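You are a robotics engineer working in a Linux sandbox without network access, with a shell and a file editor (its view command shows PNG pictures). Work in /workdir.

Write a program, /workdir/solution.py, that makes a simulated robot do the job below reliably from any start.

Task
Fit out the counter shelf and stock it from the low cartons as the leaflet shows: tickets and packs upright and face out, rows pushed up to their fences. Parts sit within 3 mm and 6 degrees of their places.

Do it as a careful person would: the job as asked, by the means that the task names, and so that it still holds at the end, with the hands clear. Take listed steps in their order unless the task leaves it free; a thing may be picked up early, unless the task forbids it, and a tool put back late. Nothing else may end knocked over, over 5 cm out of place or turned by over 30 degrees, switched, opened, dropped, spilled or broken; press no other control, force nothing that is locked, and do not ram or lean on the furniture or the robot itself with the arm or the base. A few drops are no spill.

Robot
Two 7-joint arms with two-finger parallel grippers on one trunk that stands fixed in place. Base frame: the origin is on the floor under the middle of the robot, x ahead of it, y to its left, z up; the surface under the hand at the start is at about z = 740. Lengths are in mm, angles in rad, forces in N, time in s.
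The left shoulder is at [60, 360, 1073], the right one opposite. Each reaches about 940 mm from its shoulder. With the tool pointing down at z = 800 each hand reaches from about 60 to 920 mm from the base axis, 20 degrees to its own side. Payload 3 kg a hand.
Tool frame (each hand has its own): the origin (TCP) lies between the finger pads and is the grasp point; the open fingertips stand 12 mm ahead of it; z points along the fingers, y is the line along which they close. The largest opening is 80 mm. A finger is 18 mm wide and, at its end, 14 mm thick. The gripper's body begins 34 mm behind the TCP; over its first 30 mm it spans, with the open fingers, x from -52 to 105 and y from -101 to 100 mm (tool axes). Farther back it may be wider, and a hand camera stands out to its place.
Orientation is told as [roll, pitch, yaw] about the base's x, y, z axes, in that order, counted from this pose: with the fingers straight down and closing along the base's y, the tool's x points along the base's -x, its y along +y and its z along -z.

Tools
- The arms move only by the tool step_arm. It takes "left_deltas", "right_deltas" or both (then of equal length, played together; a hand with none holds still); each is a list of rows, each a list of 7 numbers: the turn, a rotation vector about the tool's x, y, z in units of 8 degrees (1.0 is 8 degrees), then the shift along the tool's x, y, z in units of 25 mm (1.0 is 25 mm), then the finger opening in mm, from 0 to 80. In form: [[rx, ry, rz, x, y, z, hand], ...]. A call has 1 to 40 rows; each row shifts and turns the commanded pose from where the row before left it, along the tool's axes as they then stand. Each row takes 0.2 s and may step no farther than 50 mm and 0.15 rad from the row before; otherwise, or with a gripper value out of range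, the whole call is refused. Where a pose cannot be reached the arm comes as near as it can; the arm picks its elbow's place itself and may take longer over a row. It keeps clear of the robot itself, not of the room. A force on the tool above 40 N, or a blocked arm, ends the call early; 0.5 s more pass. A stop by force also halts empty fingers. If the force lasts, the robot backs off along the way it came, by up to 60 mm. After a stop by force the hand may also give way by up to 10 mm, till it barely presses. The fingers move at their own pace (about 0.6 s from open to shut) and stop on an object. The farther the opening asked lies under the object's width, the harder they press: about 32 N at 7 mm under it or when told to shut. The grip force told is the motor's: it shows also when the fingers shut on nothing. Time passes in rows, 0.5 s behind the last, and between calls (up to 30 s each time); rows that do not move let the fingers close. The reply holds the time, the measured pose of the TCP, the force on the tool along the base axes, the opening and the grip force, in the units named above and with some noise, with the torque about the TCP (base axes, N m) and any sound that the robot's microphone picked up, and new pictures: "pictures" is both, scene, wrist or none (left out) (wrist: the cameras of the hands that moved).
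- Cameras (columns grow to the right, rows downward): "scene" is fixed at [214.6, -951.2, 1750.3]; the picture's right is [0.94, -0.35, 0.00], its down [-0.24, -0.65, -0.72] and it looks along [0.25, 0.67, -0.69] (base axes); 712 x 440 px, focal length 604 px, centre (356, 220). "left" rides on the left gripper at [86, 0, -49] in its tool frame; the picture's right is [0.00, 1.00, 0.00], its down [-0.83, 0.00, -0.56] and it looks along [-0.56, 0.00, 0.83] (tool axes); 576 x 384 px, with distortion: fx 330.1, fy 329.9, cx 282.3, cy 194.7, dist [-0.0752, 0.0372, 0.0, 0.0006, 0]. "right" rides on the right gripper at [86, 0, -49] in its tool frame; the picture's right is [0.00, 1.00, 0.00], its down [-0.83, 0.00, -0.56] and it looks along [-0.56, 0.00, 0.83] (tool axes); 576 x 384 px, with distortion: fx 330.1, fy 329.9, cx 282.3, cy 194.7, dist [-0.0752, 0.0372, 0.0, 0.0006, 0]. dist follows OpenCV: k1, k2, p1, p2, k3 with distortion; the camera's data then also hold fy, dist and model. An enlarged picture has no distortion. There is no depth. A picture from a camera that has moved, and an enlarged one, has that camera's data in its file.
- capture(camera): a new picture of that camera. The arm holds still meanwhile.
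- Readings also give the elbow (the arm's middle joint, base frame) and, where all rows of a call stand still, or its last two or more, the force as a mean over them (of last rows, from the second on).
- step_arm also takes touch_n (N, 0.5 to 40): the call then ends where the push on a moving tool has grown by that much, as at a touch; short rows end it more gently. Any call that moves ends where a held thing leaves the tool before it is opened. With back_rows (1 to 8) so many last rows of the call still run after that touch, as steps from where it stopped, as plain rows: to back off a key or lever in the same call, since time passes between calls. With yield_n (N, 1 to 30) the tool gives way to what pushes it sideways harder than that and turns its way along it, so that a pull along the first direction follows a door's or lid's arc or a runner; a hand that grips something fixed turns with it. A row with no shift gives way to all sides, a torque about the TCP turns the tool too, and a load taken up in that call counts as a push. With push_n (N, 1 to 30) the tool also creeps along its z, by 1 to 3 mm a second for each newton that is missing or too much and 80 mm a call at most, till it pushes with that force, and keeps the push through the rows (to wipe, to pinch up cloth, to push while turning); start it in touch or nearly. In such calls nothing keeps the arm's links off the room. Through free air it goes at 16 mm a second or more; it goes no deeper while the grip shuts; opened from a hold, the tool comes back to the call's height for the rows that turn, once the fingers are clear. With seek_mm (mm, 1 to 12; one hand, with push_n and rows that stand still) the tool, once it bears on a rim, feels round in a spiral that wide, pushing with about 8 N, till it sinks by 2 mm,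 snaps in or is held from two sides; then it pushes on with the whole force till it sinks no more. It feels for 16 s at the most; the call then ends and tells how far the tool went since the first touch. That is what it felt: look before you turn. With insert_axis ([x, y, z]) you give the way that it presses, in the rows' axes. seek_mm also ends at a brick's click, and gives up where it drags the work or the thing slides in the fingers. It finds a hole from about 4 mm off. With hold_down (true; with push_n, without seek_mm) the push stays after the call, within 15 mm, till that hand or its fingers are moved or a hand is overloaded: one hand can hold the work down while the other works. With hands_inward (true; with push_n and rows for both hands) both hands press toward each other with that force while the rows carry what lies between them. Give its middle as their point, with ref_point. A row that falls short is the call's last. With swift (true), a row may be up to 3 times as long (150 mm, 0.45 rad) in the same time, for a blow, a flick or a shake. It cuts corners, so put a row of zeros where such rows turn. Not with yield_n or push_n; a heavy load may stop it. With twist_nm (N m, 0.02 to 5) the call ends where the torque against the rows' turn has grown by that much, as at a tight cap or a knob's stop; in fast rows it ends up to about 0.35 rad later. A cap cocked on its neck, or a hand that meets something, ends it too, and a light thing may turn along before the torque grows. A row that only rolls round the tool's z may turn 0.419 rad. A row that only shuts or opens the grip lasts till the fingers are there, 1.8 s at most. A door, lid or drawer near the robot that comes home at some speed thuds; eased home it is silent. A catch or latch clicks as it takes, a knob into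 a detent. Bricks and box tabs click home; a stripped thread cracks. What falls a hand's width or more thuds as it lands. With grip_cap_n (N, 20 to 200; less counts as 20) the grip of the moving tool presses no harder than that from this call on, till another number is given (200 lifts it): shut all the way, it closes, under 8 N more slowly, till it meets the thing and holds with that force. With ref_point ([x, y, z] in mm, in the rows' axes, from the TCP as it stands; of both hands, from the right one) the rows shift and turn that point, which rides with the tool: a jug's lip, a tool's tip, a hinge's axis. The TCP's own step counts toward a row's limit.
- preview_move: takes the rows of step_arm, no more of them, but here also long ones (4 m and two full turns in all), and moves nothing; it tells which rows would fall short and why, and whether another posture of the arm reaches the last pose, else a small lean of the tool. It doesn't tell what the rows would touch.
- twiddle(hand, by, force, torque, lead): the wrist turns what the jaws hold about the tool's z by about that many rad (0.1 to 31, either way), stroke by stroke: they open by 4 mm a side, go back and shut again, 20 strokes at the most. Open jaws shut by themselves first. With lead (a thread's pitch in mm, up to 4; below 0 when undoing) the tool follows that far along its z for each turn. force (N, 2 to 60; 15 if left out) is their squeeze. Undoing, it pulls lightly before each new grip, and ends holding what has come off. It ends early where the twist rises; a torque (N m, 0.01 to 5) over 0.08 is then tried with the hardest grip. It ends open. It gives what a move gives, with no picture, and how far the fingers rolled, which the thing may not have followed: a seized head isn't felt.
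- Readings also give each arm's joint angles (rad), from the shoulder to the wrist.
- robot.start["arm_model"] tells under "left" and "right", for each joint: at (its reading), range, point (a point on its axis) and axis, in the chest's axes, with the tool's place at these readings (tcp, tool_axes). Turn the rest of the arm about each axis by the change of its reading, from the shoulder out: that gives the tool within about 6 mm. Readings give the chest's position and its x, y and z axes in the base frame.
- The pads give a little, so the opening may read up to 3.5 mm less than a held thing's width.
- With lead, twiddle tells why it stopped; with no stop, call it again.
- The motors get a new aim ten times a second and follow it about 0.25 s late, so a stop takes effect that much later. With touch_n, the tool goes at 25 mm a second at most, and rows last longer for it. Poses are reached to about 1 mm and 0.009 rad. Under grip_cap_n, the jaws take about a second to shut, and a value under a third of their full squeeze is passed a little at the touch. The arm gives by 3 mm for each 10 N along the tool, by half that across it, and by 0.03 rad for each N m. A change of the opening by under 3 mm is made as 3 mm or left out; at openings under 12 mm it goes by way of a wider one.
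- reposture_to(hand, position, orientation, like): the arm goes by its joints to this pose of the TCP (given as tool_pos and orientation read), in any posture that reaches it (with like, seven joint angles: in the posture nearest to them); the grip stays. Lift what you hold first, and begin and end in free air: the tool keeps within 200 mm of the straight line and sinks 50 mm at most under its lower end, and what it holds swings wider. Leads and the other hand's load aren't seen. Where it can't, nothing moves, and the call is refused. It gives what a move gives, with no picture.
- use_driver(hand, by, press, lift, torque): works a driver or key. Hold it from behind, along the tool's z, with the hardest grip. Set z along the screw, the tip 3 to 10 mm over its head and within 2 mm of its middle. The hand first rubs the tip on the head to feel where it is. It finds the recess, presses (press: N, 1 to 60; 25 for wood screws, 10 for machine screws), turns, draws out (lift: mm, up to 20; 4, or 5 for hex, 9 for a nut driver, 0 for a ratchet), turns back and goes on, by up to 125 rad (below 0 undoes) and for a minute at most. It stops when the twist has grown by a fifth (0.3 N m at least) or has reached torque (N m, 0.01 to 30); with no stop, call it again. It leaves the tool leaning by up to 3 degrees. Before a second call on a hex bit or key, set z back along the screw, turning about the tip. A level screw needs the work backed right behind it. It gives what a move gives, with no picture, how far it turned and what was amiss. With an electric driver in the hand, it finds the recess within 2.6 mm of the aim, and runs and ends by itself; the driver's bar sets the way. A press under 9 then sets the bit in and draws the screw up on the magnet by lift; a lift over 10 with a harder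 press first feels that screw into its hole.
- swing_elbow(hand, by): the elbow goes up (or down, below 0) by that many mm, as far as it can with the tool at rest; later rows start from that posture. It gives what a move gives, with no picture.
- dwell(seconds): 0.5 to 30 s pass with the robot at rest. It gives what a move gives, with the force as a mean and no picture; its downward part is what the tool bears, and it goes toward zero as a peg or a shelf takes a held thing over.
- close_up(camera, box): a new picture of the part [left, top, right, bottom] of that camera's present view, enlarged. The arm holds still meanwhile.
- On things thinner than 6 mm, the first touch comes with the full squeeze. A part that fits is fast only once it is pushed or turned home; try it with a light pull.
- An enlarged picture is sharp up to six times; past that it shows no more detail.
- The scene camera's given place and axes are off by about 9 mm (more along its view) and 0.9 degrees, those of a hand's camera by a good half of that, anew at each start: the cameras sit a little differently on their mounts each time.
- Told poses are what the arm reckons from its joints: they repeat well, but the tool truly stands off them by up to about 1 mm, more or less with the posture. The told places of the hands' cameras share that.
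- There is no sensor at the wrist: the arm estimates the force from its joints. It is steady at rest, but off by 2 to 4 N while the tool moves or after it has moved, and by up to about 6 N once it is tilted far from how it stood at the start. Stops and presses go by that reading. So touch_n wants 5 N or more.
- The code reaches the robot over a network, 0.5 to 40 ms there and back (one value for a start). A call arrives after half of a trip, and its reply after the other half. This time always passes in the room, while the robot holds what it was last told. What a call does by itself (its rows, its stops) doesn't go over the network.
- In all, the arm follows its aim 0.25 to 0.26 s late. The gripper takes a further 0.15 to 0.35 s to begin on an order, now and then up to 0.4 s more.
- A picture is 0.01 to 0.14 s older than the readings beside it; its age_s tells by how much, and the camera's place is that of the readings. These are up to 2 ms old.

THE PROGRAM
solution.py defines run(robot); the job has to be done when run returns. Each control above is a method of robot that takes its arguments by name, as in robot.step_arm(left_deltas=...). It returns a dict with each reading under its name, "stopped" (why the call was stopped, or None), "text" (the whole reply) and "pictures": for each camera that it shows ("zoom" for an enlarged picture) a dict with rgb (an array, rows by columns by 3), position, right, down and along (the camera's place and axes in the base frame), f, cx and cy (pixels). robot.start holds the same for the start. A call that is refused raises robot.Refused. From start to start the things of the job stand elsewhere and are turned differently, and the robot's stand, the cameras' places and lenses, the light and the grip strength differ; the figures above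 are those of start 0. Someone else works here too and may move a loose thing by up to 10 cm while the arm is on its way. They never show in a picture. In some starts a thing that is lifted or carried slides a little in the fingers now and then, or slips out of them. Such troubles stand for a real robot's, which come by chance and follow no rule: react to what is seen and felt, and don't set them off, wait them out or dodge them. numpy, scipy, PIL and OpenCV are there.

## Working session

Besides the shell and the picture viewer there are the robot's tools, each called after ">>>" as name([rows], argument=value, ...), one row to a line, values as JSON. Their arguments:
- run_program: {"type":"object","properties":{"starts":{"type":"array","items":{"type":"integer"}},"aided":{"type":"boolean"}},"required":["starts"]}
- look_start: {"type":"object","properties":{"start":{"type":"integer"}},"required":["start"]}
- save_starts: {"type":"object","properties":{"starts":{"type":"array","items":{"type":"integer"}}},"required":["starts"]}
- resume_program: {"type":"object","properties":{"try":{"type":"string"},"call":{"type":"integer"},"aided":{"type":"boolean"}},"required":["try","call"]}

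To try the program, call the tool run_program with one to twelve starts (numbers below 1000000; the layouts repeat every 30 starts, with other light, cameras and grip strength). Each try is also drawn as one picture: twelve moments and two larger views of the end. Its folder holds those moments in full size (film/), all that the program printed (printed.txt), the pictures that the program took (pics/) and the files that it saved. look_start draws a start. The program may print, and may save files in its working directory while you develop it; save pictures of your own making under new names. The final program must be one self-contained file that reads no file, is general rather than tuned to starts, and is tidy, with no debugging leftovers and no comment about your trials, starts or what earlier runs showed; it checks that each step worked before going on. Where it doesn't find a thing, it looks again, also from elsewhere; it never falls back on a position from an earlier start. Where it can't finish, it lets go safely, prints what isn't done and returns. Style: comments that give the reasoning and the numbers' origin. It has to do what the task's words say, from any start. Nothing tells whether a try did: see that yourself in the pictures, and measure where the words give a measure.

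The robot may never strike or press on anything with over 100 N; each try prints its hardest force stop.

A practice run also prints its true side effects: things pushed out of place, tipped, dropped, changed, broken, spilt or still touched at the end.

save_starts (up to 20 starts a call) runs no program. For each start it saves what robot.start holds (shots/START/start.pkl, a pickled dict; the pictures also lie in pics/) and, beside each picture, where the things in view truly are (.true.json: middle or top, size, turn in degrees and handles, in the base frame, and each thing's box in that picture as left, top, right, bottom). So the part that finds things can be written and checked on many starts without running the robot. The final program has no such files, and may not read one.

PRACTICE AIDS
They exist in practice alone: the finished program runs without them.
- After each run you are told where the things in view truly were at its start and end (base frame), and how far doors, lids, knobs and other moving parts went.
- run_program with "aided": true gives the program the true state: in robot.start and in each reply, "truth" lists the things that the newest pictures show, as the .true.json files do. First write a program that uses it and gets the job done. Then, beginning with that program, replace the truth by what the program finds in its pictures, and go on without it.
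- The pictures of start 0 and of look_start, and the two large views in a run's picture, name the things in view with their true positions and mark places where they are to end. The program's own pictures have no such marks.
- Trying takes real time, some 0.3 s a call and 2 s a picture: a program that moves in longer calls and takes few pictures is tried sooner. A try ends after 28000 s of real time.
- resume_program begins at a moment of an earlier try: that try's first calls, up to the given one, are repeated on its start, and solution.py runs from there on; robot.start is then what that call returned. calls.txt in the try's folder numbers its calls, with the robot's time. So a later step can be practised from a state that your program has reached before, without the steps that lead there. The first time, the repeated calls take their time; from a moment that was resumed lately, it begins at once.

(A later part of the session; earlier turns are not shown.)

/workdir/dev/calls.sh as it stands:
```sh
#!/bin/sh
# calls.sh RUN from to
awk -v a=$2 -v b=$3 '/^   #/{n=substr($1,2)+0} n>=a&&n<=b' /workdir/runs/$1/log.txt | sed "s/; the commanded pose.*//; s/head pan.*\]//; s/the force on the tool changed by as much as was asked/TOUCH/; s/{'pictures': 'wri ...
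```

>>> run_program(starts=[66,67,68,69,70,71,72,73,74,75], aided=true)

```text
start 66: the program ran to its end; ended at 1278 s after 618 calls; force stops 0; side effects: none; picture: runs/024_start66/film.png
truly, at the start (base frame, mm): lane divider middle [363.0, 164.0, 774.0], turned -91.0 degrees; lane divider middle [359.0, -36.0, 774.0], turned -91.0 degrees; lane divider middle [394.0, 163.0, 774.0], turned -91.0 degrees; lane divider middle [390.0, -37.0, 774.0], turned -91.0 degrees; long front fence middle [333.0, 213.0, 767.0], turned -91.0 degrees; blue price ticket middle [296.0, -60.0, 771.0], turned -91.0 degrees; short front fence middle [330.0, 65.0, 767.0], turned -91.0 degrees; yellow price ticket middle [301.0, 190.0, 771.0], turned -91.0 degrees; long front fence middle [327.0, -84.0, 767.0], turned -91.0 degrees; purple price ticket middle [299.0, 65.0, 771.0], turned -91.0 degrees; lavender wipes pack middle [423.0, 395.0, 787.0], turned -88.0 degrees; pocket wipes pack middle [486.0, 396.0, 777.0], turned -91.0 degrees; travel wipes pack middle [549.0, 397.0, 776.0], turned -88.0 degrees; lavender wipes pack middle [612.0, 398.0, 787.0], turned 90.0 degrees; pocket wipes pack middle [674.0, 399.0, 777.0], turned -87.0 degrees; travel wipes pack middle [323.0, -278.0, 776.0], turned -93.0 degrees
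truly, at the end (base frame, mm): lane divider middle [543.0, -6.0, 784.0], turned 180.0 degrees; lane divider middle [543.0, -154.0, 784.0], turned -180.0 degrees; short front fence middle [464.0, 50.0, 777.0], turned -90.0 degrees; yellow price ticket middle [440.0, 50.0, 781.0], turned -90.0 degrees; long front fence middle [464.0, -79.0, 777.0], turned -90.0 degrees; purple price ticket middle [441.0, -79.0, 782.0], turned -90.0 degrees; lavender wipes pack middle [483.0, -79.0, 811.0], turned -90.0 degrees; pocket wipes pack middle [518.0, 49.0, 801.0], turned -90.0 degrees; lavender wipes pack middle [513.0, -79.0, 811.0], turned -90.0 degrees; pocket wipes pack middle [553.0, 50.0, 801.0], turned -90.0 degrees; travel wipes pack middle [312.0, -276.0, 775.0], turned -94.0 degrees; lavender wipes pack middle [543.0, -80.0, 811.0], turned -90.0 degrees; pocket wipes pack middle [483.0, 50.0, 801.0], turned -90.0 degrees; lavender wipes pack middle [573.0, -80.0, 811.0], turned -90.0 degrees; pink face wipes pack middle [380.0, 630.0, 798.0], turned -88.0 degrees; blue lens wipes pack middle [445.0, 630.0, 798.0], turned -93.0 degrees
74 divider [75.0, -56.0] slip (drop 81)
  SLIP 74 divider [357. -36. 883.] -> [358.0, -36.0, 774.0] -91.0 tilt 0 [746.0, 802.0]
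88 divider [75.0, -56.0] slip (drop 63)
  SLIP 88 divider [387. -37. 865.] -> [389.0, -37.0, 774.0] -91.0 tilt 0 [746.0, 802.0]
102 divider [75.0, -56.0] slip (drop 48)
  SLIP 102 divider [357. -36. 850.] -> [358.0, -33.0, 774.0] -91.0 tilt 0 [746.0, 802.0]
330 travel pack [54.0, 130.0] slip (drop 108)
  SLIP 330 travel pack [ 328. -266.  912.] -> [312.0, -276.0, 775.0] -94.0 tilt 44 [739.0, 811.0]
524 lavender pack [15.0, -130.0] slip (drop 99)
  SLIP 524 lavender pack [420. 394. 930.] -> [422.0, 394.0, 787.0] -88.0 tilt 0 [744.0, 830.0]
538 lavender pack [15.0, -130.0] slip (drop 115)
  SLIP 538 lavender pack [420. 393. 945.] -> [421.0, 394.0, 787.0] -88.0 tilt 0 [744.0, 830.0]
552 lavender pack [15.0, -130.0] slip (drop 93)
  SLIP 552 lavender pack [420. 393. 923.] -> [422.0, 393.0, 787.0] -87.0 tilt 0 [744.0, 830.0]

start 67: the program ran to its end; ended at 1285 s after 640 calls; force stops 0; side effects: none; picture: runs/024_start67/film.png
truly, at the start (base frame, mm): lane divider middle [413.0, 200.0, 774.0], turned -90.0 degrees; lane divider middle [413.0, 0.0, 774.0], turned -90.0 degrees; lane divider middle [444.0, 200.0, 774.0], turned -90.0 degrees; lane divider middle [444.0, 0.0, 774.0], turned -90.0 degrees; long front fence middle [382.0, 249.0, 767.0], turned -90.0 degrees; blue price ticket middle [351.0, -25.0, 771.0], turned -90.0 degrees; short front fence middle [382.0, 100.0, 767.0], turned -90.0 degrees; yellow price ticket middle [351.0, 225.0, 771.0], turned -90.0 degrees; long front fence middle [382.0, -49.0, 767.0], turned -90.0 degrees; purple price ticket middle [351.0, 100.0, 771.0], turned -90.0 degrees; lavender wipes pack middle [465.0, 504.0, 787.0], turned -104.0 degrees; pocket wipes pack middle [526.0, 487.0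, 777.0], turned -108.0 degrees; travel wipes pack middle [587.0, 470.0, 776.0], turned -105.0 degrees; lavender wipes pack middle [647.0, 453.0, 787.0], turned 73.0 degrees; pocket wipes pack middle [708.0, 436.0, 777.0], turned -104.0 degrees; travel wipes pack middle [408.0, -237.0, 776.0], turned -86.0 degrees
truly, at the end (base frame, mm): lane divider middle [592.0, -104.0, 784.0], turned -180.0 degrees; lane divider middle [592.0, 156.0, 784.0], turned 0.0 degrees; lane divider middle [593.0, 304.0, 784.0], turned 0.0 degrees; lane divider middle [592.0, 44.0, 784.0], turned 0.0 degrees; long front fence middle [385.0, 249.0, 767.0], turned -90.0 degrees; blue price ticket middle [490.0, 230.0, 781.0], turned -90.0 degrees; short front fence middle [514.0, 100.0, 777.0], turned -90.0 degrees; yellow price ticket middle [353.0, 225.0, 771.0], turned -90.0 degrees; long front fence middle [386.0, -51.0, 757.0], turned -93.0 degrees; purple price ticket middle [490.0, -31.0, 781.0], turned -90.0 degrees; lavender wipes pack middle [465.0, 504.0, 787.0], turned -104.0 degrees; pocket wipes pack middle [533.0, 100.0, 801.0], turned -90.0 degrees; travel wipes pack middle [608.0, 227.0, 800.0], turned -90.0 degrees; lavender wipes pack middle [622.0, -31.0, 811.0], turned -90.0 degrees; pocket wipes pack middle [568.0, 101.0, 801.0], turned -90.0 degrees; travel wipes pack middle [567.0, 229.0, 800.0], turned -91.0 degrees
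130 long fence [-2.1, 130.0] slip (drop 76)
  SLIP 130 long fence [378. -50. 866.] -> [382.0, -51.0, 757.0] -93.0 tilt 90 [756.0, 759.0]
177 long fence [-2.1, 130.0] the fingers did not close on it
188 long fence [-2.1, 130.0] the fingers did not close on it
195 long fence [-2.1, 130.0] the fingers did not close on it
202 long fence [-2.1, 130.0] the fingers did not close on it
231 long fence [-2.1, -130.0] the fingers did not close on it
238 long fence [-2.1, -130.0] the fingers did not close on it
245 long fence [-2.1, -130.0] the fingers did not close on it
252 long fence [-2.1, -130.0] the fingers did not close on it
259 long fence [-2.1, -130.0] the fingers did not close on it
317 yellow ticket [-27.3, 0.0] it was not found
401 travel pack [90.0, 130.0] the fingers did not get behind the row
425 pocket pack [17.0, 0.0] slip (drop 91)
  SLIP 425 pocket pack [ 533. -230.  901.] not in truth
490 pocket pack [85.0, 0.0] slip
  SLIP 490 pocket pack [ 533. -230.  889.] not in truth
602 lavender pack [75.0, -130.0] it was not found

start 68: the program crashed; ended at 661 s after 339 calls; force stops 0; side effects: lanes ticket navy on the floor; picture: runs/024_start68/film.png
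truly, at the start (base frame, mm): lane divider middle [412.0, 117.0, 774.0], turned -94.0 degrees; lane divider middle [400.0, -83.0, 774.0], turned -94.0 degrees; lane divider middle [443.0, 115.0, 774.0], turned -94.0 degrees; lane divider middle [431.0, -85.0, 774.0], turned -94.0 degrees; long front fence middle [384.0, 168.0, 767.0], turned -94.0 degrees; blue price ticket middle [336.0, -104.0, 771.0], turned -94.0 degrees; short front fence middle [375.0, 19.0, 767.0], turned -94.0 degrees; yellow price ticket middle [352.0, 146.0, 771.0], turned -94.0 degrees; long front fence middle [366.0, -130.0, 767.0], turned -94.0 degrees; purple price ticket middle [344.0, 21.0, 771.0], turned -94.0 degrees; lavender wipes pack middle [461.0, 412.0, 787.0], turned -89.0 degrees; pocket wipes pack middle [524.0, 412.0, 777.0], turned -92.0 degrees; travel wipes pack middle [587.0, 412.0, 776.0], turned -89.0 degrees; lavender wipes pack middle [650.0, 412.0, 787.0], turned 89.0 degrees; pocket wipes pack middle [713.0, 411.0, 777.0], turned -88.0 degrees; travel wipes pack middle [435.0, -306.0, 776.0], turned -89.0 degrees
truly, at the end (base frame, mm): lane divider middle [592.0, 254.0, 784.0], turned 0.0 degrees; lane divider middle [593.0, 107.0, 784.0], turned 0.0 degrees; lane divider middle [470.0, 107.0, 758.0], turned -93.0 degrees; lane divider middle [592.0, -6.0, 784.0], turned 180.0 degrees; long front fence middle [515.0, 181.0, 777.0], turned -90.0 degrees; short front fence middle [516.0, 51.0, 777.0], turned -90.0 degrees; yellow price ticket middle [384.0, 108.0, 757.0], turned -83.0 degrees; long front fence middle [515.0, -79.0, 777.0], turned -90.0 degrees; purple price ticket middle [336.0, 20.0, 771.0], turned -93.0 degrees; lavender wipes pack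 middle [650.0, 412.0, 787.0], turned 89.0 degrees; pocket wipes pack middle [713.0, 411.0, 777.0], turned -88.0 degrees; travel wipes pack middle [435.0, -306.0, 776.0], turned -89.0 degrees; lavender wipes pack middle [498.0, -307.0, 787.0], turned -93.0 degrees; pocket wipes pack middle [561.0, -308.0, 777.0], turned 90.0 degrees; travel wipes pack middle [624.0, -308.0, 776.0], turned -92.0 degrees; lavender wipes pack middle [687.0, -309.0, 787.0], turned -89.0 degrees
54 divider [75.0, 56.0] slip (drop 54)
  SLIP 54 divider [443. 115. 857.] -> [444.0, 115.0, 774.0] -94.0 tilt 0 [746.0, 802.0]
68 divider [75.0, 56.0] slip (drop 89)
  SLIP 68 divider [470. 109. 883.] -> [479.0, 111.0, 762.0] -91.0 tilt 46 [739.0, 784.0]
118 divider [75.0, -56.0] it did not go into its slot
263 blue ticket [-27.3, 130.0] it did not go into its slot
293 blue ticket [-27.3, 130.0] the fingers did not get round it
304 blue ticket [-27.3, 130.0] the fingers did not close on it
310 blue ticket [-27.3, 130.0] the fingers did not get round it
317 blue ticket [-27.3, 130.0] the fingers did not close on it
337 yellow ticket [-27.3, 0.0] it did not go into its slot
Traceback (most recent call last):
  File "solution.py", line 1184, in run
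    step(kind,*where); break
    ~~~~^^^^^^^^^^^^^
  File "solution.py", line 946, in fit
    slot_in(arm, place)
    ~~~~~~~^^^^^^^^^^^^
  File "solution.py", line 812, in slot_in
    raise Trouble("it did not go into its slot")
<run_path>.Trouble: it did not go into its slot

During handling of the above exception, another exception occurred:

Traceback (most recent call last):
  File "solution.py", line 1193, in run
    job.known[kind].insert(0,arm.load.home); put_back(arm)
                                             ~~~~~~~~^^^^^
  File "solution.py", line 830, in put_back
    carry(arm, arm.load.home)
    ~~~~~^^^^^^^^^^^^^^^^^^^^
  File "solution.py", line 1162, in carry
    if not DROP['test'](arm): return _carry(arm, place)
                                     ~~~~~~^^^^^^^^^^^^
  File "solution.py", line 757, in carry
    arm.move(*across, pace=CARRY_PACE)
    ~~~~~~~~^^^^^^^^^^^^^^^^^^^^^^^^^^
  File "solution.py", line 244, in move
    if self.feel(*poses, pace=pace):
       ~~~~~~~~~^^^^^^^^^^^^^^^^^^^
  File "solution.py", line 237, in feel
    stopped = bool(self.step(rows, **options))
                   ~~~~~~~~~^^^^^^^^^^^^^^^^^
  File "solution.py", line 204, in step
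    self.check_load()
    ~~~~~~~~~~~~~~~^^
  File "solution.py", line 213, in check_load
    raise Astray("it slipped out of the fingers", (self.pose @ load.grip.inverse()).origin)
<run_path>.Astray: it slipped out of the fingers

start 69: the program ran to its end; ended at 1180 s after 600 calls; force stops 0; side effects: none; picture: runs/024_start69/film.png
truly, at the start (base frame, mm): lane divider middle [463.0, 157.0, 774.0], turned -90.0 degrees; lane divider middle [462.0, -43.0, 774.0], turned -90.0 degrees; lane divider middle [494.0, 156.0, 774.0], turned -90.0 degrees; lane divider middle [493.0, -44.0, 774.0], turned -90.0 degrees; long front fence middle [432.0, 206.0, 767.0], turned -90.0 degrees; blue price ticket middle [400.0, -68.0, 771.0], turned -90.0 degrees; short front fence middle [432.0, 57.0, 767.0], turned -90.0 degrees; yellow price ticket middle [401.0, 182.0, 771.0], turned -90.0 degrees; long front fence middle [431.0, -92.0, 767.0], turned -90.0 degrees; purple price ticket middle [401.0, 57.0, 771.0], turned -90.0 degrees; lavender wipes pack middle [442.0, 386.0, 787.0], turned -87.0 degrees; pocket wipes pack middle [505.0, 388.0, 777.0], turned -90.0 degrees; travel wipes pack middle [568.0, 390.0, 776.0], turned -87.0 degrees; lavender wipes pack middle [631.0, 392.0, 787.0], turned 91.0 degrees; pocket wipes pack middle [694.0, 394.0, 777.0], turned -86.0 degrees; travel wipes pack middle [468.0, -303.0, 776.0], turned -82.0 degrees
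truly, at the end (base frame, mm): lane divider middle [643.0, 106.0, 784.0], turned 0.0 degrees; lane divider middle [643.0, -6.0, 784.0], turned 180.0 degrees; lane divider middle [642.0, 254.0, 784.0], turned 0.0 degrees; lane divider middle [642.0, -153.0, 784.0], turned -180.0 degrees; long front fence middle [565.0, 180.0, 778.0], turned -90.0 degrees; blue price ticket middle [539.0, 180.0, 782.0], turned -90.0 degrees; short front fence middle [564.0, 50.0, 777.0], turned -90.0 degrees; yellow price ticket middle [540.0, 50.0, 782.0], turned -90.0 degrees; long front fence middle [564.0, -80.0, 777.0], turned -90.0 degrees; purple price ticket middle [540.0, -80.0, 781.0], turned -90.0 degrees; lavender wipes pack middle [612.0, -79.0, 811.0], turned -90.0 degrees; pocket wipes pack middle [617.0, 51.0, 801.0], turned -90.0 degrees; travel wipes pack middle [658.0, 179.0, 800.0], turned -90.0 degrees; lavender wipes pack middle [582.0, -79.0, 811.0], turned -90.0 degrees; pocket wipes pack middle [652.0, 50.0, 801.0], turned -90.0 degrees; travel wipes pack middle [621.0, 180.0, 800.0], turned -90.0 degrees
54 divider [75.0, 56.0] slip (drop 86)
  SLIP 54 divider [477. 152. 883.] -> [475.0, 151.0, 774.0] -90.0 tilt 0 [746.0, 802.0]
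68 divider [75.0, 56.0] slip (drop 74)
  SLIP 68 divider [476. 152. 876.] -> [474.0, 151.0, 774.0] -90.0 tilt 0 [746.0, 802.0]
82 divider [75.0, 56.0] slip (drop 93)
  SLIP 82 divider [510. 138. 883.] -> [509.0, 137.0, 768.0] -90.0 tilt 0 [740.0, 796.0]
318 travel pack [54.0, 130.0] slip (drop 81)
  SLIP 318 travel pack [ 470. -302.  889.] -> [469.0, -303.0, 776.0] -82.0 tilt 0 [744.0, 808.0]
332 travel pack [54.0, 130.0] slip (drop 88)
  SLIP 332 travel pack [ 470. -301.  896.] -> [469.0, -302.0, 776.0] -82.0 tilt 0 [744.0, 808.0]
346 travel pack [54.0, 130.0] slip (drop 86)
  SLIP 346 travel pack [ 470. -301.  894.] -> [469.0, -302.0, 776.0] -82.0 tilt 0 [744.0, 808.0]
390 travel pack [90.0, 130.0] the fingers did not get behind the row
508 lavender pack [75.0, -130.0] slip (drop 104)
  SLIP 508 lavender pack [ 532. -295.  935.] not in truth

start 70: the program ran to its end; ended at 1399 s after 662 calls; force stops 0; side effects: none; picture: runs/024_start70/film.png
truly, at the start (base frame, mm): lane divider middle [345.0, 155.0, 774.0], turned -90.0 degrees; lane divider middle [344.0, -45.0, 774.0], turned -90.0 degrees; lane divider middle [376.0, 155.0, 774.0], turned -90.0 degrees; lane divider middle [375.0, -45.0, 774.0], turned -90.0 degrees; long front fence middle [315.0, 204.0, 767.0], turned -90.0 degrees; blue price ticket middle [282.0, -70.0, 771.0], turned -90.0 degrees; short front fence middle [314.0, 55.0, 767.0], turned -90.0 degrees; yellow price ticket middle [284.0, 180.0, 771.0], turned -90.0 degrees; long front fence middle [313.0, -94.0, 767.0], turned -90.0 degrees; purple price ticket middle [283.0, 55.0, 771.0], turned -90.0 degrees; lavender wipes pack middle [327.0, 393.0, 787.0], turned -76.0 degrees; pocket wipes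 pack middle [388.0, 406.0, 777.0], turned -80.0 degrees; travel wipes pack middle [450.0, 420.0, 776.0], turned -77.0 degrees; lavender wipes pack middle [512.0, 433.0, 787.0], turned 101.0 degrees; pocket wipes pack middle [573.0, 446.0, 777.0], turned -76.0 degrees; travel wipes pack middle [332.0, -290.0, 776.0], turned -92.0 degrees
truly, at the end (base frame, mm): lane divider middle [542.0, 254.0, 784.0], turned 0.0 degrees; lane divider middle [327.0, -43.0, 775.0], turned -90.0 degrees; lane divider middle [543.0, 106.0, 784.0], turned 0.0 degrees; lane divider middle [542.0, -5.0, 784.0], turned -180.0 degrees; long front fence middle [464.0, 180.0, 777.0], turned -90.0 degrees; blue price ticket middle [440.0, 180.0, 781.0], turned -90.0 degrees; short front fence middle [313.0, 55.0, 767.0], turned -90.0 degrees; yellow price ticket middle [440.0, 50.0, 781.0], turned -90.0 degrees; long front fence middle [312.0, -94.0, 767.0], turned -90.0 degrees; purple price ticket middle [440.0, -80.0, 782.0], turned -90.0 degrees; lavender wipes pack middle [512.0, -79.0, 811.0], turned -90.0 degrees; pocket wipes pack middle [518.0, 50.0, 801.0], turned -90.0 degrees; lavender wipes pack middle [482.0, -79.0, 811.0], turned -90.0 degrees; pocket wipes pack middle [553.0, 51.0, 801.0], turned -90.0 degrees; travel wipes pack middle [520.0, 180.0, 800.0], turned -90.0 degrees; lavender wipes pack middle [542.0, -80.0, 811.0], turned -90.0 degrees
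75 divider [75.0, -56.0] slip (drop 83)
  SLIP 75 divider [347. -44. 883.] -> [349.0, -44.0, 784.0] -91.0 tilt 0 [756.0, 812.0]
243 short fence [-2.1, 0.0] it was not found
315 long fence [-2.1, -130.0] it was not found
418 travel pack [54.0, 130.0] slip (drop 116)
  SLIP 418 travel pack [ 347. -255.  911.] -> [341.0, -295.0, 776.0] -88.0 tilt 0 [744.0, 808.0]
432 travel pack [54.0, 130.0] slip (drop 95)
  SLIP 432 travel pack [ 341. -295.  904.] -> [342.0, -294.0, 776.0] -88.0 tilt 0 [744.0, 808.0]
442 travel pack [54.0, 130.0] the fingers did not get round it
520 pocket pack [51.0, 0.0] slip (drop 84)
  SLIP 520 pocket pack [387. 405. 894.] -> [388.0, 407.0, 777.0] -80.0 tilt 0 [744.0, 810.0]
534 pocket pack [51.0, 0.0] slip (drop 74)
  SLIP 534 pocket pack [386. 407. 885.] -> [387.0, 408.0, 777.0] -80.0 tilt 0 [744.0, 810.0]
548 pocket pack [51.0, 0.0] slip (drop 45)
  SLIP 548 pocket pack [386. 406. 855.] -> [387.0, 408.0, 777.0] -80.0 tilt 0 [744.0, 810.0]

start 71: the program ran to its end; ended at 1373 s after 666 calls; force stops 0; side effects: none; picture: runs/024_start71/film.png
truly, at the start (base frame, mm): lane divider middle [517.0, 237.0, 774.0], turned -93.0 degrees; lane divider middle [507.0, 38.0, 774.0], turned -93.0 degrees; lane divider middle [548.0, 236.0, 774.0], turned -93.0 degrees; lane divider middle [538.0, 36.0, 774.0], turned -93.0 degrees; long front fence middle [489.0, 288.0, 767.0], turned -93.0 degrees; blue price ticket middle [443.0, 16.0, 771.0], turned -93.0 degrees; short front fence middle [481.0, 139.0, 767.0], turned -93.0 degrees; yellow price ticket middle [456.0, 265.0, 771.0], turned -93.0 degrees; long front fence middle [473.0, -10.0, 767.0], turned -93.0 degrees; purple price ticket middle [450.0, 141.0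, 771.0], turned -93.0 degrees; lavender wipes pack middle [593.0, 481.0, 787.0], turned -76.0 degrees; pocket wipes pack middle [654.0, 494.0, 777.0], turned -79.0 degrees; travel wipes pack middle [716.0, 508.0, 776.0], turned -76.0 degrees; lavender wipes pack middle [777.0, 522.0, 787.0], turned 102.0 degrees; pocket wipes pack middle [839.0, 535.0, 777.0], turned -75.0 degrees; travel wipes pack middle [533.0, -187.0, 776.0], turned -92.0 degrees
truly, at the end (base frame, mm): lane divider middle [692.0, 354.0, 784.0], turned 0.0 degrees; lane divider middle [693.0, 94.0, 784.0], turned 0.0 degrees; lane divider middle [692.0, 206.0, 784.0], turned 0.0 degrees; long front fence middle [614.0, 280.0, 777.0], turned -90.0 degrees; blue price ticket middle [590.0, 281.0, 781.0], turned -90.0 degrees; short front fence middle [615.0, 150.0, 778.0], turned -90.0 degrees; yellow price ticket middle [590.0, 151.0, 781.0], turned -90.0 degrees; long front fence middle [614.0, 20.0, 777.0], turned -90.0 degrees; purple price ticket middle [590.0, 20.0, 781.0], turned -90.0 degrees; lavender wipes pack middle [663.0, 21.0, 811.0], turned -90.0 degrees; pocket wipes pack middle [629.0, 489.0, 777.0], turned -76.0 degrees; travel wipes pack middle [678.0, 499.0, 762.0], turned -77.0 degrees; lavender wipes pack middle [695.0, 19.0, 811.0], turned -90.0 degrees; pocket wipes pack middle [839.0, 535.0, 777.0], turned -75.0 degrees; travel wipes pack middle [635.0, 280.0, 800.0], turned -90.0 degrees; lavender wipes pack middle [633.0, 21.0, 811.0], turned -90.0 degrees
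92 divider [75.0, -204.0] slip (drop 61)
  SLIP 92 divider [537.  37. 863.] -> [536.0, 28.0, 774.0] -93.0 tilt 0 [746.0, 802.0]
106 divider [75.0, -204.0] slip (drop 89)
  SLIP 106 divider [559.  18. 883.] -> [571.0, 19.0, 758.0] -93.0 tilt 53 [739.0, 776.0]
278 purple ticket [-27.3, -130.0] it did not go into its slot
390 travel pack [90.0, 130.0] slip
  SLIP 390 travel pack [714. 509. 911.] -> [696.0, 504.0, 777.0] -76.0 tilt 32 [741.0, 814.0]
492 pocket pack [51.0, 0.0] the fingers did not get round it
498 pocket pack [51.0, 0.0] the fingers did not get round it
504 pocket pack [51.0, 0.0] the fingers did not get round it
510 pocket pack [51.0, 0.0] the fingers did not get round it
516 pocket pack [51.0, 0.0] the fingers did not get round it
524 pocket pack [85.0, 0.0] the fingers did not get round it
530 pocket pack [85.0, 0.0] the fingers did not get round it
536 pocket pack [85.0, 0.0] the fingers did not get round it
542 pocket pack [85.0, 0.0] the fingers did not get round it
548 pocket pack [85.0, 0.0] the fingers did not get round it
578 lavender pack [45.0, -130.0] slip (drop 131)
  SLIP 578 lavender pack [ 777. -183.  955.] not in truth
648 lavender pack [105.0, -130.0] it does not stand in its row
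  SLIP 648 lavender pack [633.  21. 854.] not in truth

start 72: the program ran to its end; ended at 1176 s after 581 calls; force stops 0; side effects: none; picture: runs/024_start72/film.png
truly, at the start (base frame, mm): lane divider middle [469.0, 169.0, 774.0], turned -90.0 degrees; lane divider middle [469.0, -31.0, 774.0], turned -90.0 degrees; lane divider middle [500.0, 169.0, 774.0], turned -90.0 degrees; lane divider middle [500.0, -31.0, 774.0], turned -90.0 degrees; long front fence middle [438.0, 218.0, 767.0], turned -90.0 degrees; blue price ticket middle [408.0, -56.0, 771.0], turned -90.0 degrees; short front fence middle [438.0, 69.0, 767.0], turned -90.0 degrees; yellow price ticket middle [407.0, 194.0, 771.0], turned -90.0 degrees; long front fence middle [439.0, -80.0, 767.0], turned -90.0 degrees; purple price ticket middle [407.0, 69.0, 771.0], turned -90.0 degrees; lavender wipes pack middle [479.0, 408.0, 787.0], turned -82.0 degrees; pocket wipes pack middle [542.0, 415.0, 777.0], turned -86.0 degrees; travel wipes pack middle [604.0, 421.0, 776.0], turned -83.0 degrees; lavender wipes pack middle [667.0, 428.0, 787.0], turned 95.0 degrees; pocket wipes pack middle [730.0, 435.0, 777.0], turned -82.0 degrees; travel wipes pack middle [492.0, -303.0, 776.0], turned -88.0 degrees
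truly, at the end (base frame, mm): lane divider middle [642.0, 106.0, 784.0], turned 0.0 degrees; lane divider middle [643.0, -6.0, 784.0], turned 180.0 degrees; lane divider middle [642.0, 254.0, 784.0], turned 0.0 degrees; lane divider middle [643.0, -154.0, 784.0], turned 180.0 degrees; long front fence middle [564.0, 180.0, 777.0], turned -90.0 degrees; blue price ticket middle [540.0, 179.0, 781.0], turned -90.0 degrees; short front fence middle [564.0, 50.0, 777.0], turned -90.0 degrees; yellow price ticket middle [540.0, 50.0, 782.0], turned -90.0 degrees; long front fence middle [564.0, -80.0, 777.0], turned -90.0 degrees; purple price ticket middle [539.0, -81.0, 782.0], turned -90.0 degrees; lavender wipes pack middle [584.0, -79.0, 811.0], turned -90.0 degrees; pocket wipes pack middle [582.0, 405.0, 761.0], turned -75.0 degrees; travel wipes pack middle [658.0, 180.0, 800.0], turned -90.0 degrees; lavender wipes pack middle [614.0, -81.0, 811.0], turned -90.0 degrees; pocket wipes pack middle [619.0, 50.0, 801.0], turned -90.0 degrees; travel wipes pack middle [584.0, 178.0, 800.0], turned -90.0 degrees
54 divider [75.0, 56.0] slip (drop 80)
  SLIP 54 divider [469. 169. 883.] -> [469.0, 170.0, 774.0] -90.0 tilt 0 [746.0, 802.0]
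68 divider [75.0, 56.0] slip (drop 58)
  SLIP 68 divider [470. 170. 861.] -> [467.0, 170.0, 774.0] -90.0 tilt 3 [746.0, 802.0]
82 divider [75.0, 56.0] slip (drop 74)
  SLIP 82 divider [466. 170. 876.] -> [466.0, 170.0, 774.0] -90.0 tilt 0 [746.0, 802.0]
349 travel pack [90.0, 130.0] slip (drop 96)
  SLIP 349 travel pack [605. 422. 905.] -> [604.0, 422.0, 776.0] -83.0 tilt 0 [744.0, 808.0]
363 travel pack [90.0, 130.0] slip (drop 52)
  SLIP 363 travel pack [605. 422. 860.] -> [603.0, 422.0, 776.0] -82.0 tilt 0 [744.0, 808.0]
377 travel pack [90.0, 130.0] slip (drop 86)
  SLIP 377 travel pack [604. 422. 894.] -> [604.0, 421.0, 776.0] -82.0 tilt 0 [744.0, 808.0]
433 pocket pack [51.0, 0.0] slip (drop 85)
  SLIP 433 pocket pack [542. 415. 895.] -> [542.0, 414.0, 777.0] -86.0 tilt 0 [744.0, 810.0]
447 pocket pack [51.0, 0.0] slip (drop 120)
  SLIP 447 pocket pack [553. 373. 915.] -> [582.0, 405.0, 761.0] -75.0 tilt 90 [744.0, 778.0]

start 73: the program ran to its end; ended at 1385 s after 739 calls; force stops 0; side effects: lanes ticket koi on the floor; picture: runs/024_start73/film.png
truly, at the start (base frame, mm): lane divider middle [465.0, 257.0, 774.0], turned -92.0 degrees; lane divider middle [458.0, 57.0, 774.0], turned -92.0 degrees; lane divider middle [496.0, 256.0, 774.0], turned -92.0 degrees; lane divider middle [489.0, 56.0, 774.0], turned -92.0 degrees; long front fence middle [436.0, 307.0, 767.0], turned -92.0 degrees; short front fence middle [431.0, 158.0, 767.0], turned -92.0 degrees; yellow price ticket middle [404.0, 284.0, 771.0], turned -92.0 degrees; long front fence middle [426.0, 9.0, 767.0], turned -92.0 degrees; purple price ticket middle [400.0, 159.0, 771.0], turned -92.0 degrees; lavender wipes pack middle [456.0, 502.0, 787.0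], turned -93.0 degrees; pocket wipes pack middle [518.0, 497.0, 777.0], turned -97.0 degrees; travel wipes pack middle [581.0, 491.0, 776.0], turned -94.0 degrees; lavender wipes pack middle [644.0, 486.0, 787.0], turned 84.0 degrees; pocket wipes pack middle [707.0, 481.0, 777.0], turned -93.0 degrees; lavender wipes pack middle [494.0, -190.0, 787.0], turned -98.0 degrees; pocket wipes pack middle [557.0, -196.0, 777.0], turned 85.0 degrees
truly, at the end (base frame, mm): lane divider middle [526.0, 271.0, 765.0], turned -90.0 degrees; lane divider middle [642.0, 354.0, 784.0], turned 0.0 degrees; lane divider middle [491.0, 255.0, 774.0], turned -93.0 degrees; lane divider middle [643.0, 206.0, 784.0], turned 0.0 degrees; long front fence middle [564.0, 280.0, 777.0], turned -90.0 degrees; blue price ticket middle [519.0, 280.0, 766.0], turned -93.0 degrees; short front fence middle [565.0, 150.0, 777.0], turned -90.0 degrees; long front fence middle [564.0, 20.0, 777.0], turned -90.0 degrees; purple price ticket middle [541.0, 21.0, 782.0], turned -90.0 degrees; lavender wipes pack middle [644.0, 19.0, 811.0], turned -90.0 degrees; pocket wipes pack middle [480.0, 494.0, 761.0], turned -93.0 degrees; travel wipes pack middle [657.0, 278.0, 800.0], turned -90.0 degrees; lavender wipes pack middle [613.0, 20.0, 811.0], turned -90.0 degrees; pocket wipes pack middle [585.0, 151.0, 801.0], turned -90.0 degrees; travel wipes pack middle [620.0, 279.0, 800.0], turned -90.0 degrees; lavender wipes pack middle [494.0, -190.0, 787.0], turned -98.0 degrees
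36 divider [75.0, 204.0] slip (drop 95)
  SLIP 36 divider [504. 277. 884.] -> [502.0, 277.0, 784.0] -92.0 tilt 0 [756.0, 812.0]
211 blue ticket [-27.3, 130.0] it did not go into its slot
239 blue ticket [-27.3, 130.0] it does not sit in its slot
  SLIP 239 blue ticket [541. 280. 807.] -> [551.0, 281.0, 792.0] -90.0 tilt 17 [767.0, 816.0]
268 yellow ticket [-27.3, 0.0] slip
  SLIP 268 yellow ticket [403. 283. 878.] -> [-155.0, 375.0, 1.0] -76.0 tilt 90 [0.0, 3.0]
527 pocket pack [17.0, 0.0] slip
  SLIP 527 pocket pack [521. 489. 915.] -> [500.0, 493.0, 775.0] -94.0 tilt 46 [740.0, 810.0]
735 lavender pack [105.0, -130.0] it was not found

start 74: the program ran to its end; ended at 1162 s after 563 calls; force stops 0; side effects: lanes ticket navy on the floor; picture: runs/024_start74/film.png
truly, at the start (base frame, mm): lane divider middle [398.0, 170.0, 774.0], turned -92.0 degrees; lane divider middle [392.0, -30.0, 774.0], turned -92.0 degrees; lane divider middle [429.0, 169.0, 774.0], turned -92.0 degrees; lane divider middle [423.0, -31.0, 774.0], turned -92.0 degrees; long front fence middle [369.0, 220.0, 767.0], turned -92.0 degrees; blue price ticket middle [330.0, -53.0, 771.0], turned -92.0 degrees; short front fence middle [364.0, 71.0, 767.0], turned -92.0 degrees; yellow price ticket middle [337.0, 197.0, 771.0], turned -92.0 degrees; long front fence middle [360.0, -78.0, 767.0], turned -92.0 degrees; purple price ticket middle [333.0, 72.0, 771.0], turned -92.0 degrees; lavender wipes pack middle [366.0, 435.0, 787.0], turned -82.0 degrees; pocket wipes pack middle [429.0, 442.0, 777.0], turned -86.0 degrees; travel wipes pack middle [491.0, 449.0, 776.0], turned -83.0 degrees; lavender wipes pack middle [554.0, 456.0, 787.0], turned 95.0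 degrees; pocket wipes pack middle [617.0, 462.0, 777.0], turned -82.0 degrees; travel wipes pack middle [417.0, -250.0, 776.0], turned -89.0 degrees
truly, at the end (base frame, mm): lane divider middle [592.0, 304.0, 784.0], turned 0.0 degrees; lane divider middle [592.0, -104.0, 784.0], turned 180.0 degrees; long front fence middle [515.0, 230.0, 777.0], turned -90.0 degrees; long front fence middle [514.0, -31.0, 777.0], turned -90.0 degrees; purple price ticket middle [490.0, -29.0, 781.0], turned -90.0 degrees; travel wipes pack middle [607.0, 230.0, 800.0], turned -90.0 degrees; lavender wipes pack middle [533.0, -31.0, 811.0], turned -90.0 degrees; travel wipes pack middle [571.0, 231.0, 800.0], turned -90.0 degrees; lavender wipes pack middle [623.0, -31.0, 811.0], turned -90.0 degrees; travel wipes pack middle [535.0, 228.0, 800.0], turned -90.0 degrees; lavender wipes pack middle [593.0, -30.0, 811.0], turned -90.0 degrees; pink face wipes pack middle [430.0, 680.0, 798.0], turned -88.0 degrees; blue lens wipes pack middle [495.0, 680.0, 798.0], turned -93.0 degrees; teal sample box left lid wing middle [384.0, -631.0, 741.0], turned to 0.0 degrees (shut 90.0, open 0.0); green hand wipes pack middle [560.0, 680.0, 798.0], turned -93.0 degrees; teal sample box lid middle [500.0, -634.0, 741.0], turned to 0.0 degrees (shut 90.0, open 0.0)
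truly, parts that move: teal sample box left lid wing turns from 90 (shut) to 0 (open) degrees: 0 at the start, 0 to 0 on the way, 0 at the end; teal sample box lid turns from 90 (shut) to 0 (open) degrees: 0 at the start, 0 to 0 on the way, 0 at the end
177 blue ticket [-27.3, 130.0] slip (drop 87)
  SLIP 177 blue ticket [336. -36. 878.] -> [190.0, -10.0, 1.0] -128.0 tilt 90 [0.0, 3.0]
305 travel pack [54.0, 130.0] slip (drop 54)
  SLIP 305 travel pack [ 417. -251.  861.] -> [417.0, -250.0, 776.0] -89.0 tilt 0 [744.0, 808.0]
319 travel pack [54.0, 130.0] slip (drop 87)
  SLIP 319 travel pack [ 416. -250.  895.] -> [416.0, -250.0, 776.0] -89.0 tilt 0 [744.0, 808.0]
333 travel pack [54.0, 130.0] slip (drop 105)
  SLIP 333 travel pack [ 418. -243.  911.] -> [419.0, -243.0, 776.0] -89.0 tilt 0 [744.0, 808.0]
385 travel pack [90.0, 130.0] the fingers did not get behind the row
503 lavender pack [75.0, -130.0] slip (drop 97)
  SLIP 503 lavender pack [ 479. -252.  927.] not in truth

start 75: the program ran to its end; ended at 1360 s after 625 calls; force stops 0; side effects: none; picture: runs/024_start75/film.png
truly, at the start (base frame, mm): lane divider middle [363.0, 200.0, 774.0], turned -90.0 degrees; lane divider middle [363.0, 0.0, 774.0], turned -90.0 degrees; lane divider middle [394.0, 200.0, 774.0], turned -90.0 degrees; lane divider middle [394.0, 0.0, 774.0], turned -90.0 degrees; long front fence middle [332.0, 249.0, 767.0], turned -90.0 degrees; blue price ticket middle [301.0, -25.0, 771.0], turned -90.0 degrees; short front fence middle [332.0, 100.0, 767.0], turned -90.0 degrees; yellow price ticket middle [301.0, 225.0, 771.0], turned -90.0 degrees; long front fence middle [332.0, -49.0, 767.0], turned -90.0 degrees; purple price ticket middle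 [301.0, 100.0, 771.0], turned -90.0 degrees; lavender wipes pack middle [432.0, 421.0, 787.0], turned -84.0 degrees; pocket wipes pack middle [495.0, 426.0, 777.0], turned -87.0 degrees; travel wipes pack middle [558.0, 431.0, 776.0], turned -84.0 degrees; lavender wipes pack middle [620.0, 436.0, 787.0], turned 94.0 degrees; pocket wipes pack middle [683.0, 441.0, 777.0], turned -83.0 degrees; travel wipes pack middle [325.0, -247.0, 776.0], turned -88.0 degrees
truly, at the end (base frame, mm): lane divider middle [543.0, 156.0, 784.0], turned 0.0 degrees; lane divider middle [542.0, 44.0, 784.0], turned 0.0 degrees; lane divider middle [543.0, 304.0, 784.0], turned 0.0 degrees; lane divider middle [543.0, -104.0, 784.0], turned 180.0 degrees; long front fence middle [465.0, 230.0, 777.0], turned -90.0 degrees; blue price ticket middle [440.0, 229.0, 781.0], turned -91.0 degrees; short front fence middle [464.0, 100.0, 777.0], turned -90.0 degrees; yellow price ticket middle [440.0, 100.0, 781.0], turned -90.0 degrees; long front fence middle [464.0, -30.0, 777.0], turned -90.0 degrees; purple price ticket middle [440.0, -30.0, 782.0], turned -90.0 degrees; lavender wipes pack middle [483.0, -30.0, 811.0], turned -90.0 degrees; pocket wipes pack middle [517.0, 100.0, 801.0], turned -90.0 degrees; travel wipes pack middle [558.0, 230.0, 800.0], turned -90.0 degrees; lavender wipes pack middle [513.0, -30.0, 811.0], turned -90.0 degrees; pocket wipes pack middle [553.0, 100.0, 801.0], turned -90.0 degrees; travel wipes pack middle [522.0, 229.0, 800.0], turned -90.0 degrees
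79 divider [75.0, -56.0] the left arm does not reach [527.  43. 840.]
90 divider [75.0, -56.0] something is in the way of its slot
105 divider [75.0, -56.0] something is in the way of its slot
120 divider [75.0, -56.0] something is in the way of its slot
135 divider [75.0, -56.0] something is in the way of its slot
263 yellow ticket [-27.3, 0.0] slip (drop 74)
  SLIP 263 yellow ticket [294. 223. 871.] -> [293.0, 224.0, 772.0] -91.0 tilt 1 [746.0, 797.0]
277 yellow ticket [-27.3, 0.0] slip (drop 60)
  SLIP 277 yellow ticket [291. 223. 858.] -> [291.0, 223.0, 772.0] -91.0 tilt 2 [746.0, 797.0]
291 yellow ticket [-27.3, 0.0] slip (drop 55)
  SLIP 291 yellow ticket [289. 223. 852.] -> [289.0, 214.0, 772.0] -91.0 tilt 1 [746.0, 797.0]
461 pocket pack [85.0, 0.0] slip (drop 92)
  SLIP 461 pocket pack [684. 440. 903.] -> [683.0, 442.0, 777.0] -83.0 tilt 0 [744.0, 810.0]
475 pocket pack [85.0, 0.0] slip (drop 51)
  SLIP 475 pocket pack [683. 441. 861.] -> [682.0, 442.0, 777.0] -83.0 tilt 0 [744.0, 810.0]
489 pocket pack [85.0, 0.0] slip (drop 74)
  SLIP 489 pocket pack [682. 441. 885.] -> [681.0, 442.0, 777.0] -83.0 tilt 0 [744.0, 810.0]
545 lavender pack [45.0, -130.0] slip (drop 118)
  SLIP 545 lavender pack [621. 435. 948.] -> [620.0, 436.0, 787.0] 94.0 tilt 0 [744.0, 830.0]
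559 lavender pack [45.0, -130.0] slip (drop 80)
  SLIP 559 lavender pack [620. 435. 909.] -> [620.0, 436.0, 787.0] 94.0 tilt 0 [744.0, 830.0]
573 lavender pack [45.0, -130.0] slip (drop 130)
  SLIP 573 lavender pack [617. 419. 955.] -> [615.0, 442.0, 787.0] 95.0 tilt 0 [744.0, 830.0]
```

```bash
cd /workdir
echo 75; dev/calls.sh 024_start75 77 90 260 | cut -c1-260; echo 69; dev/calls.sh 024_start69 385 391 170; echo 68;  dev/calls.sh 024_start68 253 263 250
```

```text
75
#77 t168.9 l n3 [527.1,44.0,797.4] [-0.018,-0.019,0.026] F[16.7,1.4,8.8] w4.0/0 g43.8 {'push_n': 8,'seek_mm': 3} the left tool went since the first touch: [-1.4,0.7,0.0]
SEEK [-1.76  0.29 -0.96] None
#78 t170.4 l n2 [527.1,44.0,797.4] [-0.016,-0.017,0.028] F[1.9,-0.6,1.9] w12.0/12 g0.0  
#79 t172.3 l n7 [519.8,44.1,834.6] [-0.014,-0.009,0.038] F[0.0,0.1,1.2] w12.0/12 g0.1  
TROUBLE the left arm does not reach [527.  43. 840.]
#80 t173.3 l n2 [519.8,44.1,834.6] [-0.014,-0.009,0.038] F[0.0,0.1,1.2] w15.2/15 g0.1  
#81 t175.2 l n7 [519.9,43.7,876.3] [-0.014,-0.009,0.038] F[1.1,-0.7,0.7] w15.2/15 g0.0  
===== divider [75.0,-56.0]
#82 t179.3 l n18 [397.5,-39.7,878.9] [0.002,0.6,-1.573] F[1.3,-1.4,1.9] w79.6/80 g0.0  
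#83 t180.1 l n1 [397.8,-39.5,879.0] [0.002,0.599,-1.572] F[1.4,-1.4,1.8] w79.6/80 g0.0 PIC 
see divider 83 0.56 [393.5   -1.14 802.  ] 0.1 err [ 0.5  -1.14  0.  ] yaw 0.0 tilt 0
#84 t182.7 l n7 [393.8,14.7,856.2] [-0.009,0.0,-1.567] F[0.3,-2.1,1.4] w12.8/13 g0.2  
#85 t185.9 l n2 [393.2,13.8,787.3] [-0.002,0.0,-1.567] F[-0.1,-1.2,3.0] w12.8/13 g0.0 {'touch_n': 8} 
#86 t187.3 l n2 [393.2,13.8,787.4] [-0.002,0.0,-1.567] F[0.0,-1.2,3.1] w4.0/0 g44.5 {'grip_cap_n': 200} 
#87 t188.6 l n4 [393.2,13.9,802.4] [-0.002,0.0,-1.567] F[0.1,-0.2,0.4] w4.0/0 g44.2  
#88 t189.7 l n3 [392.8,14.1,868.6] [0.002,-0.002,-1.569] F[1.5,-0.9,0.5] w4.0/0 g44.0  
#89 t192.6 l n12 [523.0,43.8,868.3] [0.001,0.0,-0.003] F[1.3,-1.3,0.3] w4.0/0 g43.9  
#90 t194.1 l n1 [522.9,43.3,853.7] [0.002,0.0,0.004] F[0.4,-0.9,2.4] w4.0/0 g44.2 {'touch_n': 8} stopped in row 1 (left hand): TOUCH
TROUBLE something is in the way of its slot
69
#385 t739.3 l n2 [674.8,180.4,824.9] [-0.001,-0.002,-1.574] F[-1.8,0.0,-0.4] w38.9/39 g0.1  
#386 t741.2 l n7 [674.0,180.4,866.4] [-0.001,-0.002,-1.574] F[-0.3,0.1,-1.1] w38.9/39 g0.0  
#387 t743.1 l n7 [671.9,135.2,893.5] [0.003,0.593,-1.567] F[0.7,0.4,-1.7] w80.0/80 g0.1  
#388 t743.8 l n1 [672.1,135.4,893.5] [0.003,0.593,-1.567] F[0.8,0.3,-1.7] w80.0/80 g0.0 PIC 
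row 388 0.53 [ 2.69 -0.12  0.  ] 2.3
row 388 0.59 [1.77 0.14 0.  ] 1.1
row 388 0.54 [ 0.52 -0.37  0.  ] -0.5
LANE [('tra',[106.2,127.9,32.1],-91.0,0),('tra',[52.2,128.9,32.1],-90.0,0)]
#389 t748.1 l n17 [707.0,180.7,862.8] [0.0,0.141,0.002] F[-0.4,0.2,1.1] w52.0/52 g0.0  
#390 t750.4 l n3 [703.3,180.2,836.1] [0.002,0.143,0.0] F[0.0,1.8,-1.0] w52.0/52 g0.0 {'touch_n': 8} stopped in row 3 (left hand): TOUCH
TROUBLE the fingers did not get behind the row
#391 t751.3 l n2 [703.3,180.3,836.1] [0.002,0.143,0.0] F[0.3,1.4,-1.3] w55.0/55 g0.0  
68
#253 t461.5 l n4 [340.7,-104.3,796.2] [0.0,0.005,-1.634] F[-2.1,2.1,0.9] w3.0/0 g27.8  
#254 t462.6 l n3 [339.8,-103.5,863.2] [0.0,0.007,-1.633] F[-1.5,1.0,0.0] w3.0/0 g28.3  
#255 t466.3 l n16 [491.7,178.9,861.6] [0.002,0.002,-1.572] F[-2.3,2.1,1.3] w3.0/0 g28.2  
#256 t468.5 l n1 [489.0,180.4,819.2] [-0.002,-0.003,-1.573] F[-0.8,1.5,1.6] w3.0/0 g27.6 {'touch_n': 8} 
#257 t469.2 l n1 [489.0,180.6,819.2] [-0.002,-0.003,-1.573] F[-0.8,1.4,1.7] w3.0/0 g27.5 PIC 
HELD carried 257 blue ticket [-0.24  1.63 -0.28] tilt 1
#258 t470.5 l n2 [489.7,180.1,807.2] [-0.002,-0.003,-1.573] F[-2.9,1.1,3.3] w3.0/0 g27.9 {'touch_n': 7} 
#259 t471.7 l n10 [490.5,180.6,804.6] [-0.002,-0.003,-1.573] F[-2.0,0.3,2.2] w3.0/0 g28.0 {'touch_n': 5.5} stopped in row 4 (left hand): TOUCH
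touch [ 0.71  0.39 12.42]
#260 t488.6 l n3 [490.9,177.1,804.2] [0.007,0.002,-1.567] F[-1.7,2.7,8.9] w3.0/0 g28.0 {'push_n': 8,'seek_mm': 3} the left tool went since the first touch: [0.2,-3.3,-0.2]
SEEK [ 1.11 -3.11 12.02] None
#261 t489.6 l n2 [489.7,177.7,804.5] [-0.002,-0.005,-1.578] F[-2.6,3.1,2.0] w3.0/0 g28.2 {'touch_n': 7} 
#262 t490.5 l n9 [489.9,177.6,804.3] [0.0,-0.004,-1.578] F[-2.6,1.9,2.0] w3.0/0 g27.9 {'touch_n': 5.5} stopped in row 2 (left hand): TOUCH
touch [-1.    0.5  12.12]
#263 t507.6 l n3 [490.3,175.4,804.2] [0.0,0.0,-1.574] F[-1.0,4.2,8.9] w3.0/0 g27.7 {'push_n': 8,'seek_mm': 3} the left tool went since the first touch: [0.2,-2.3,-0.2]
SEEK [ 0.51 -4.81 12.02] None
TROUBLE it did not go into its slot
```

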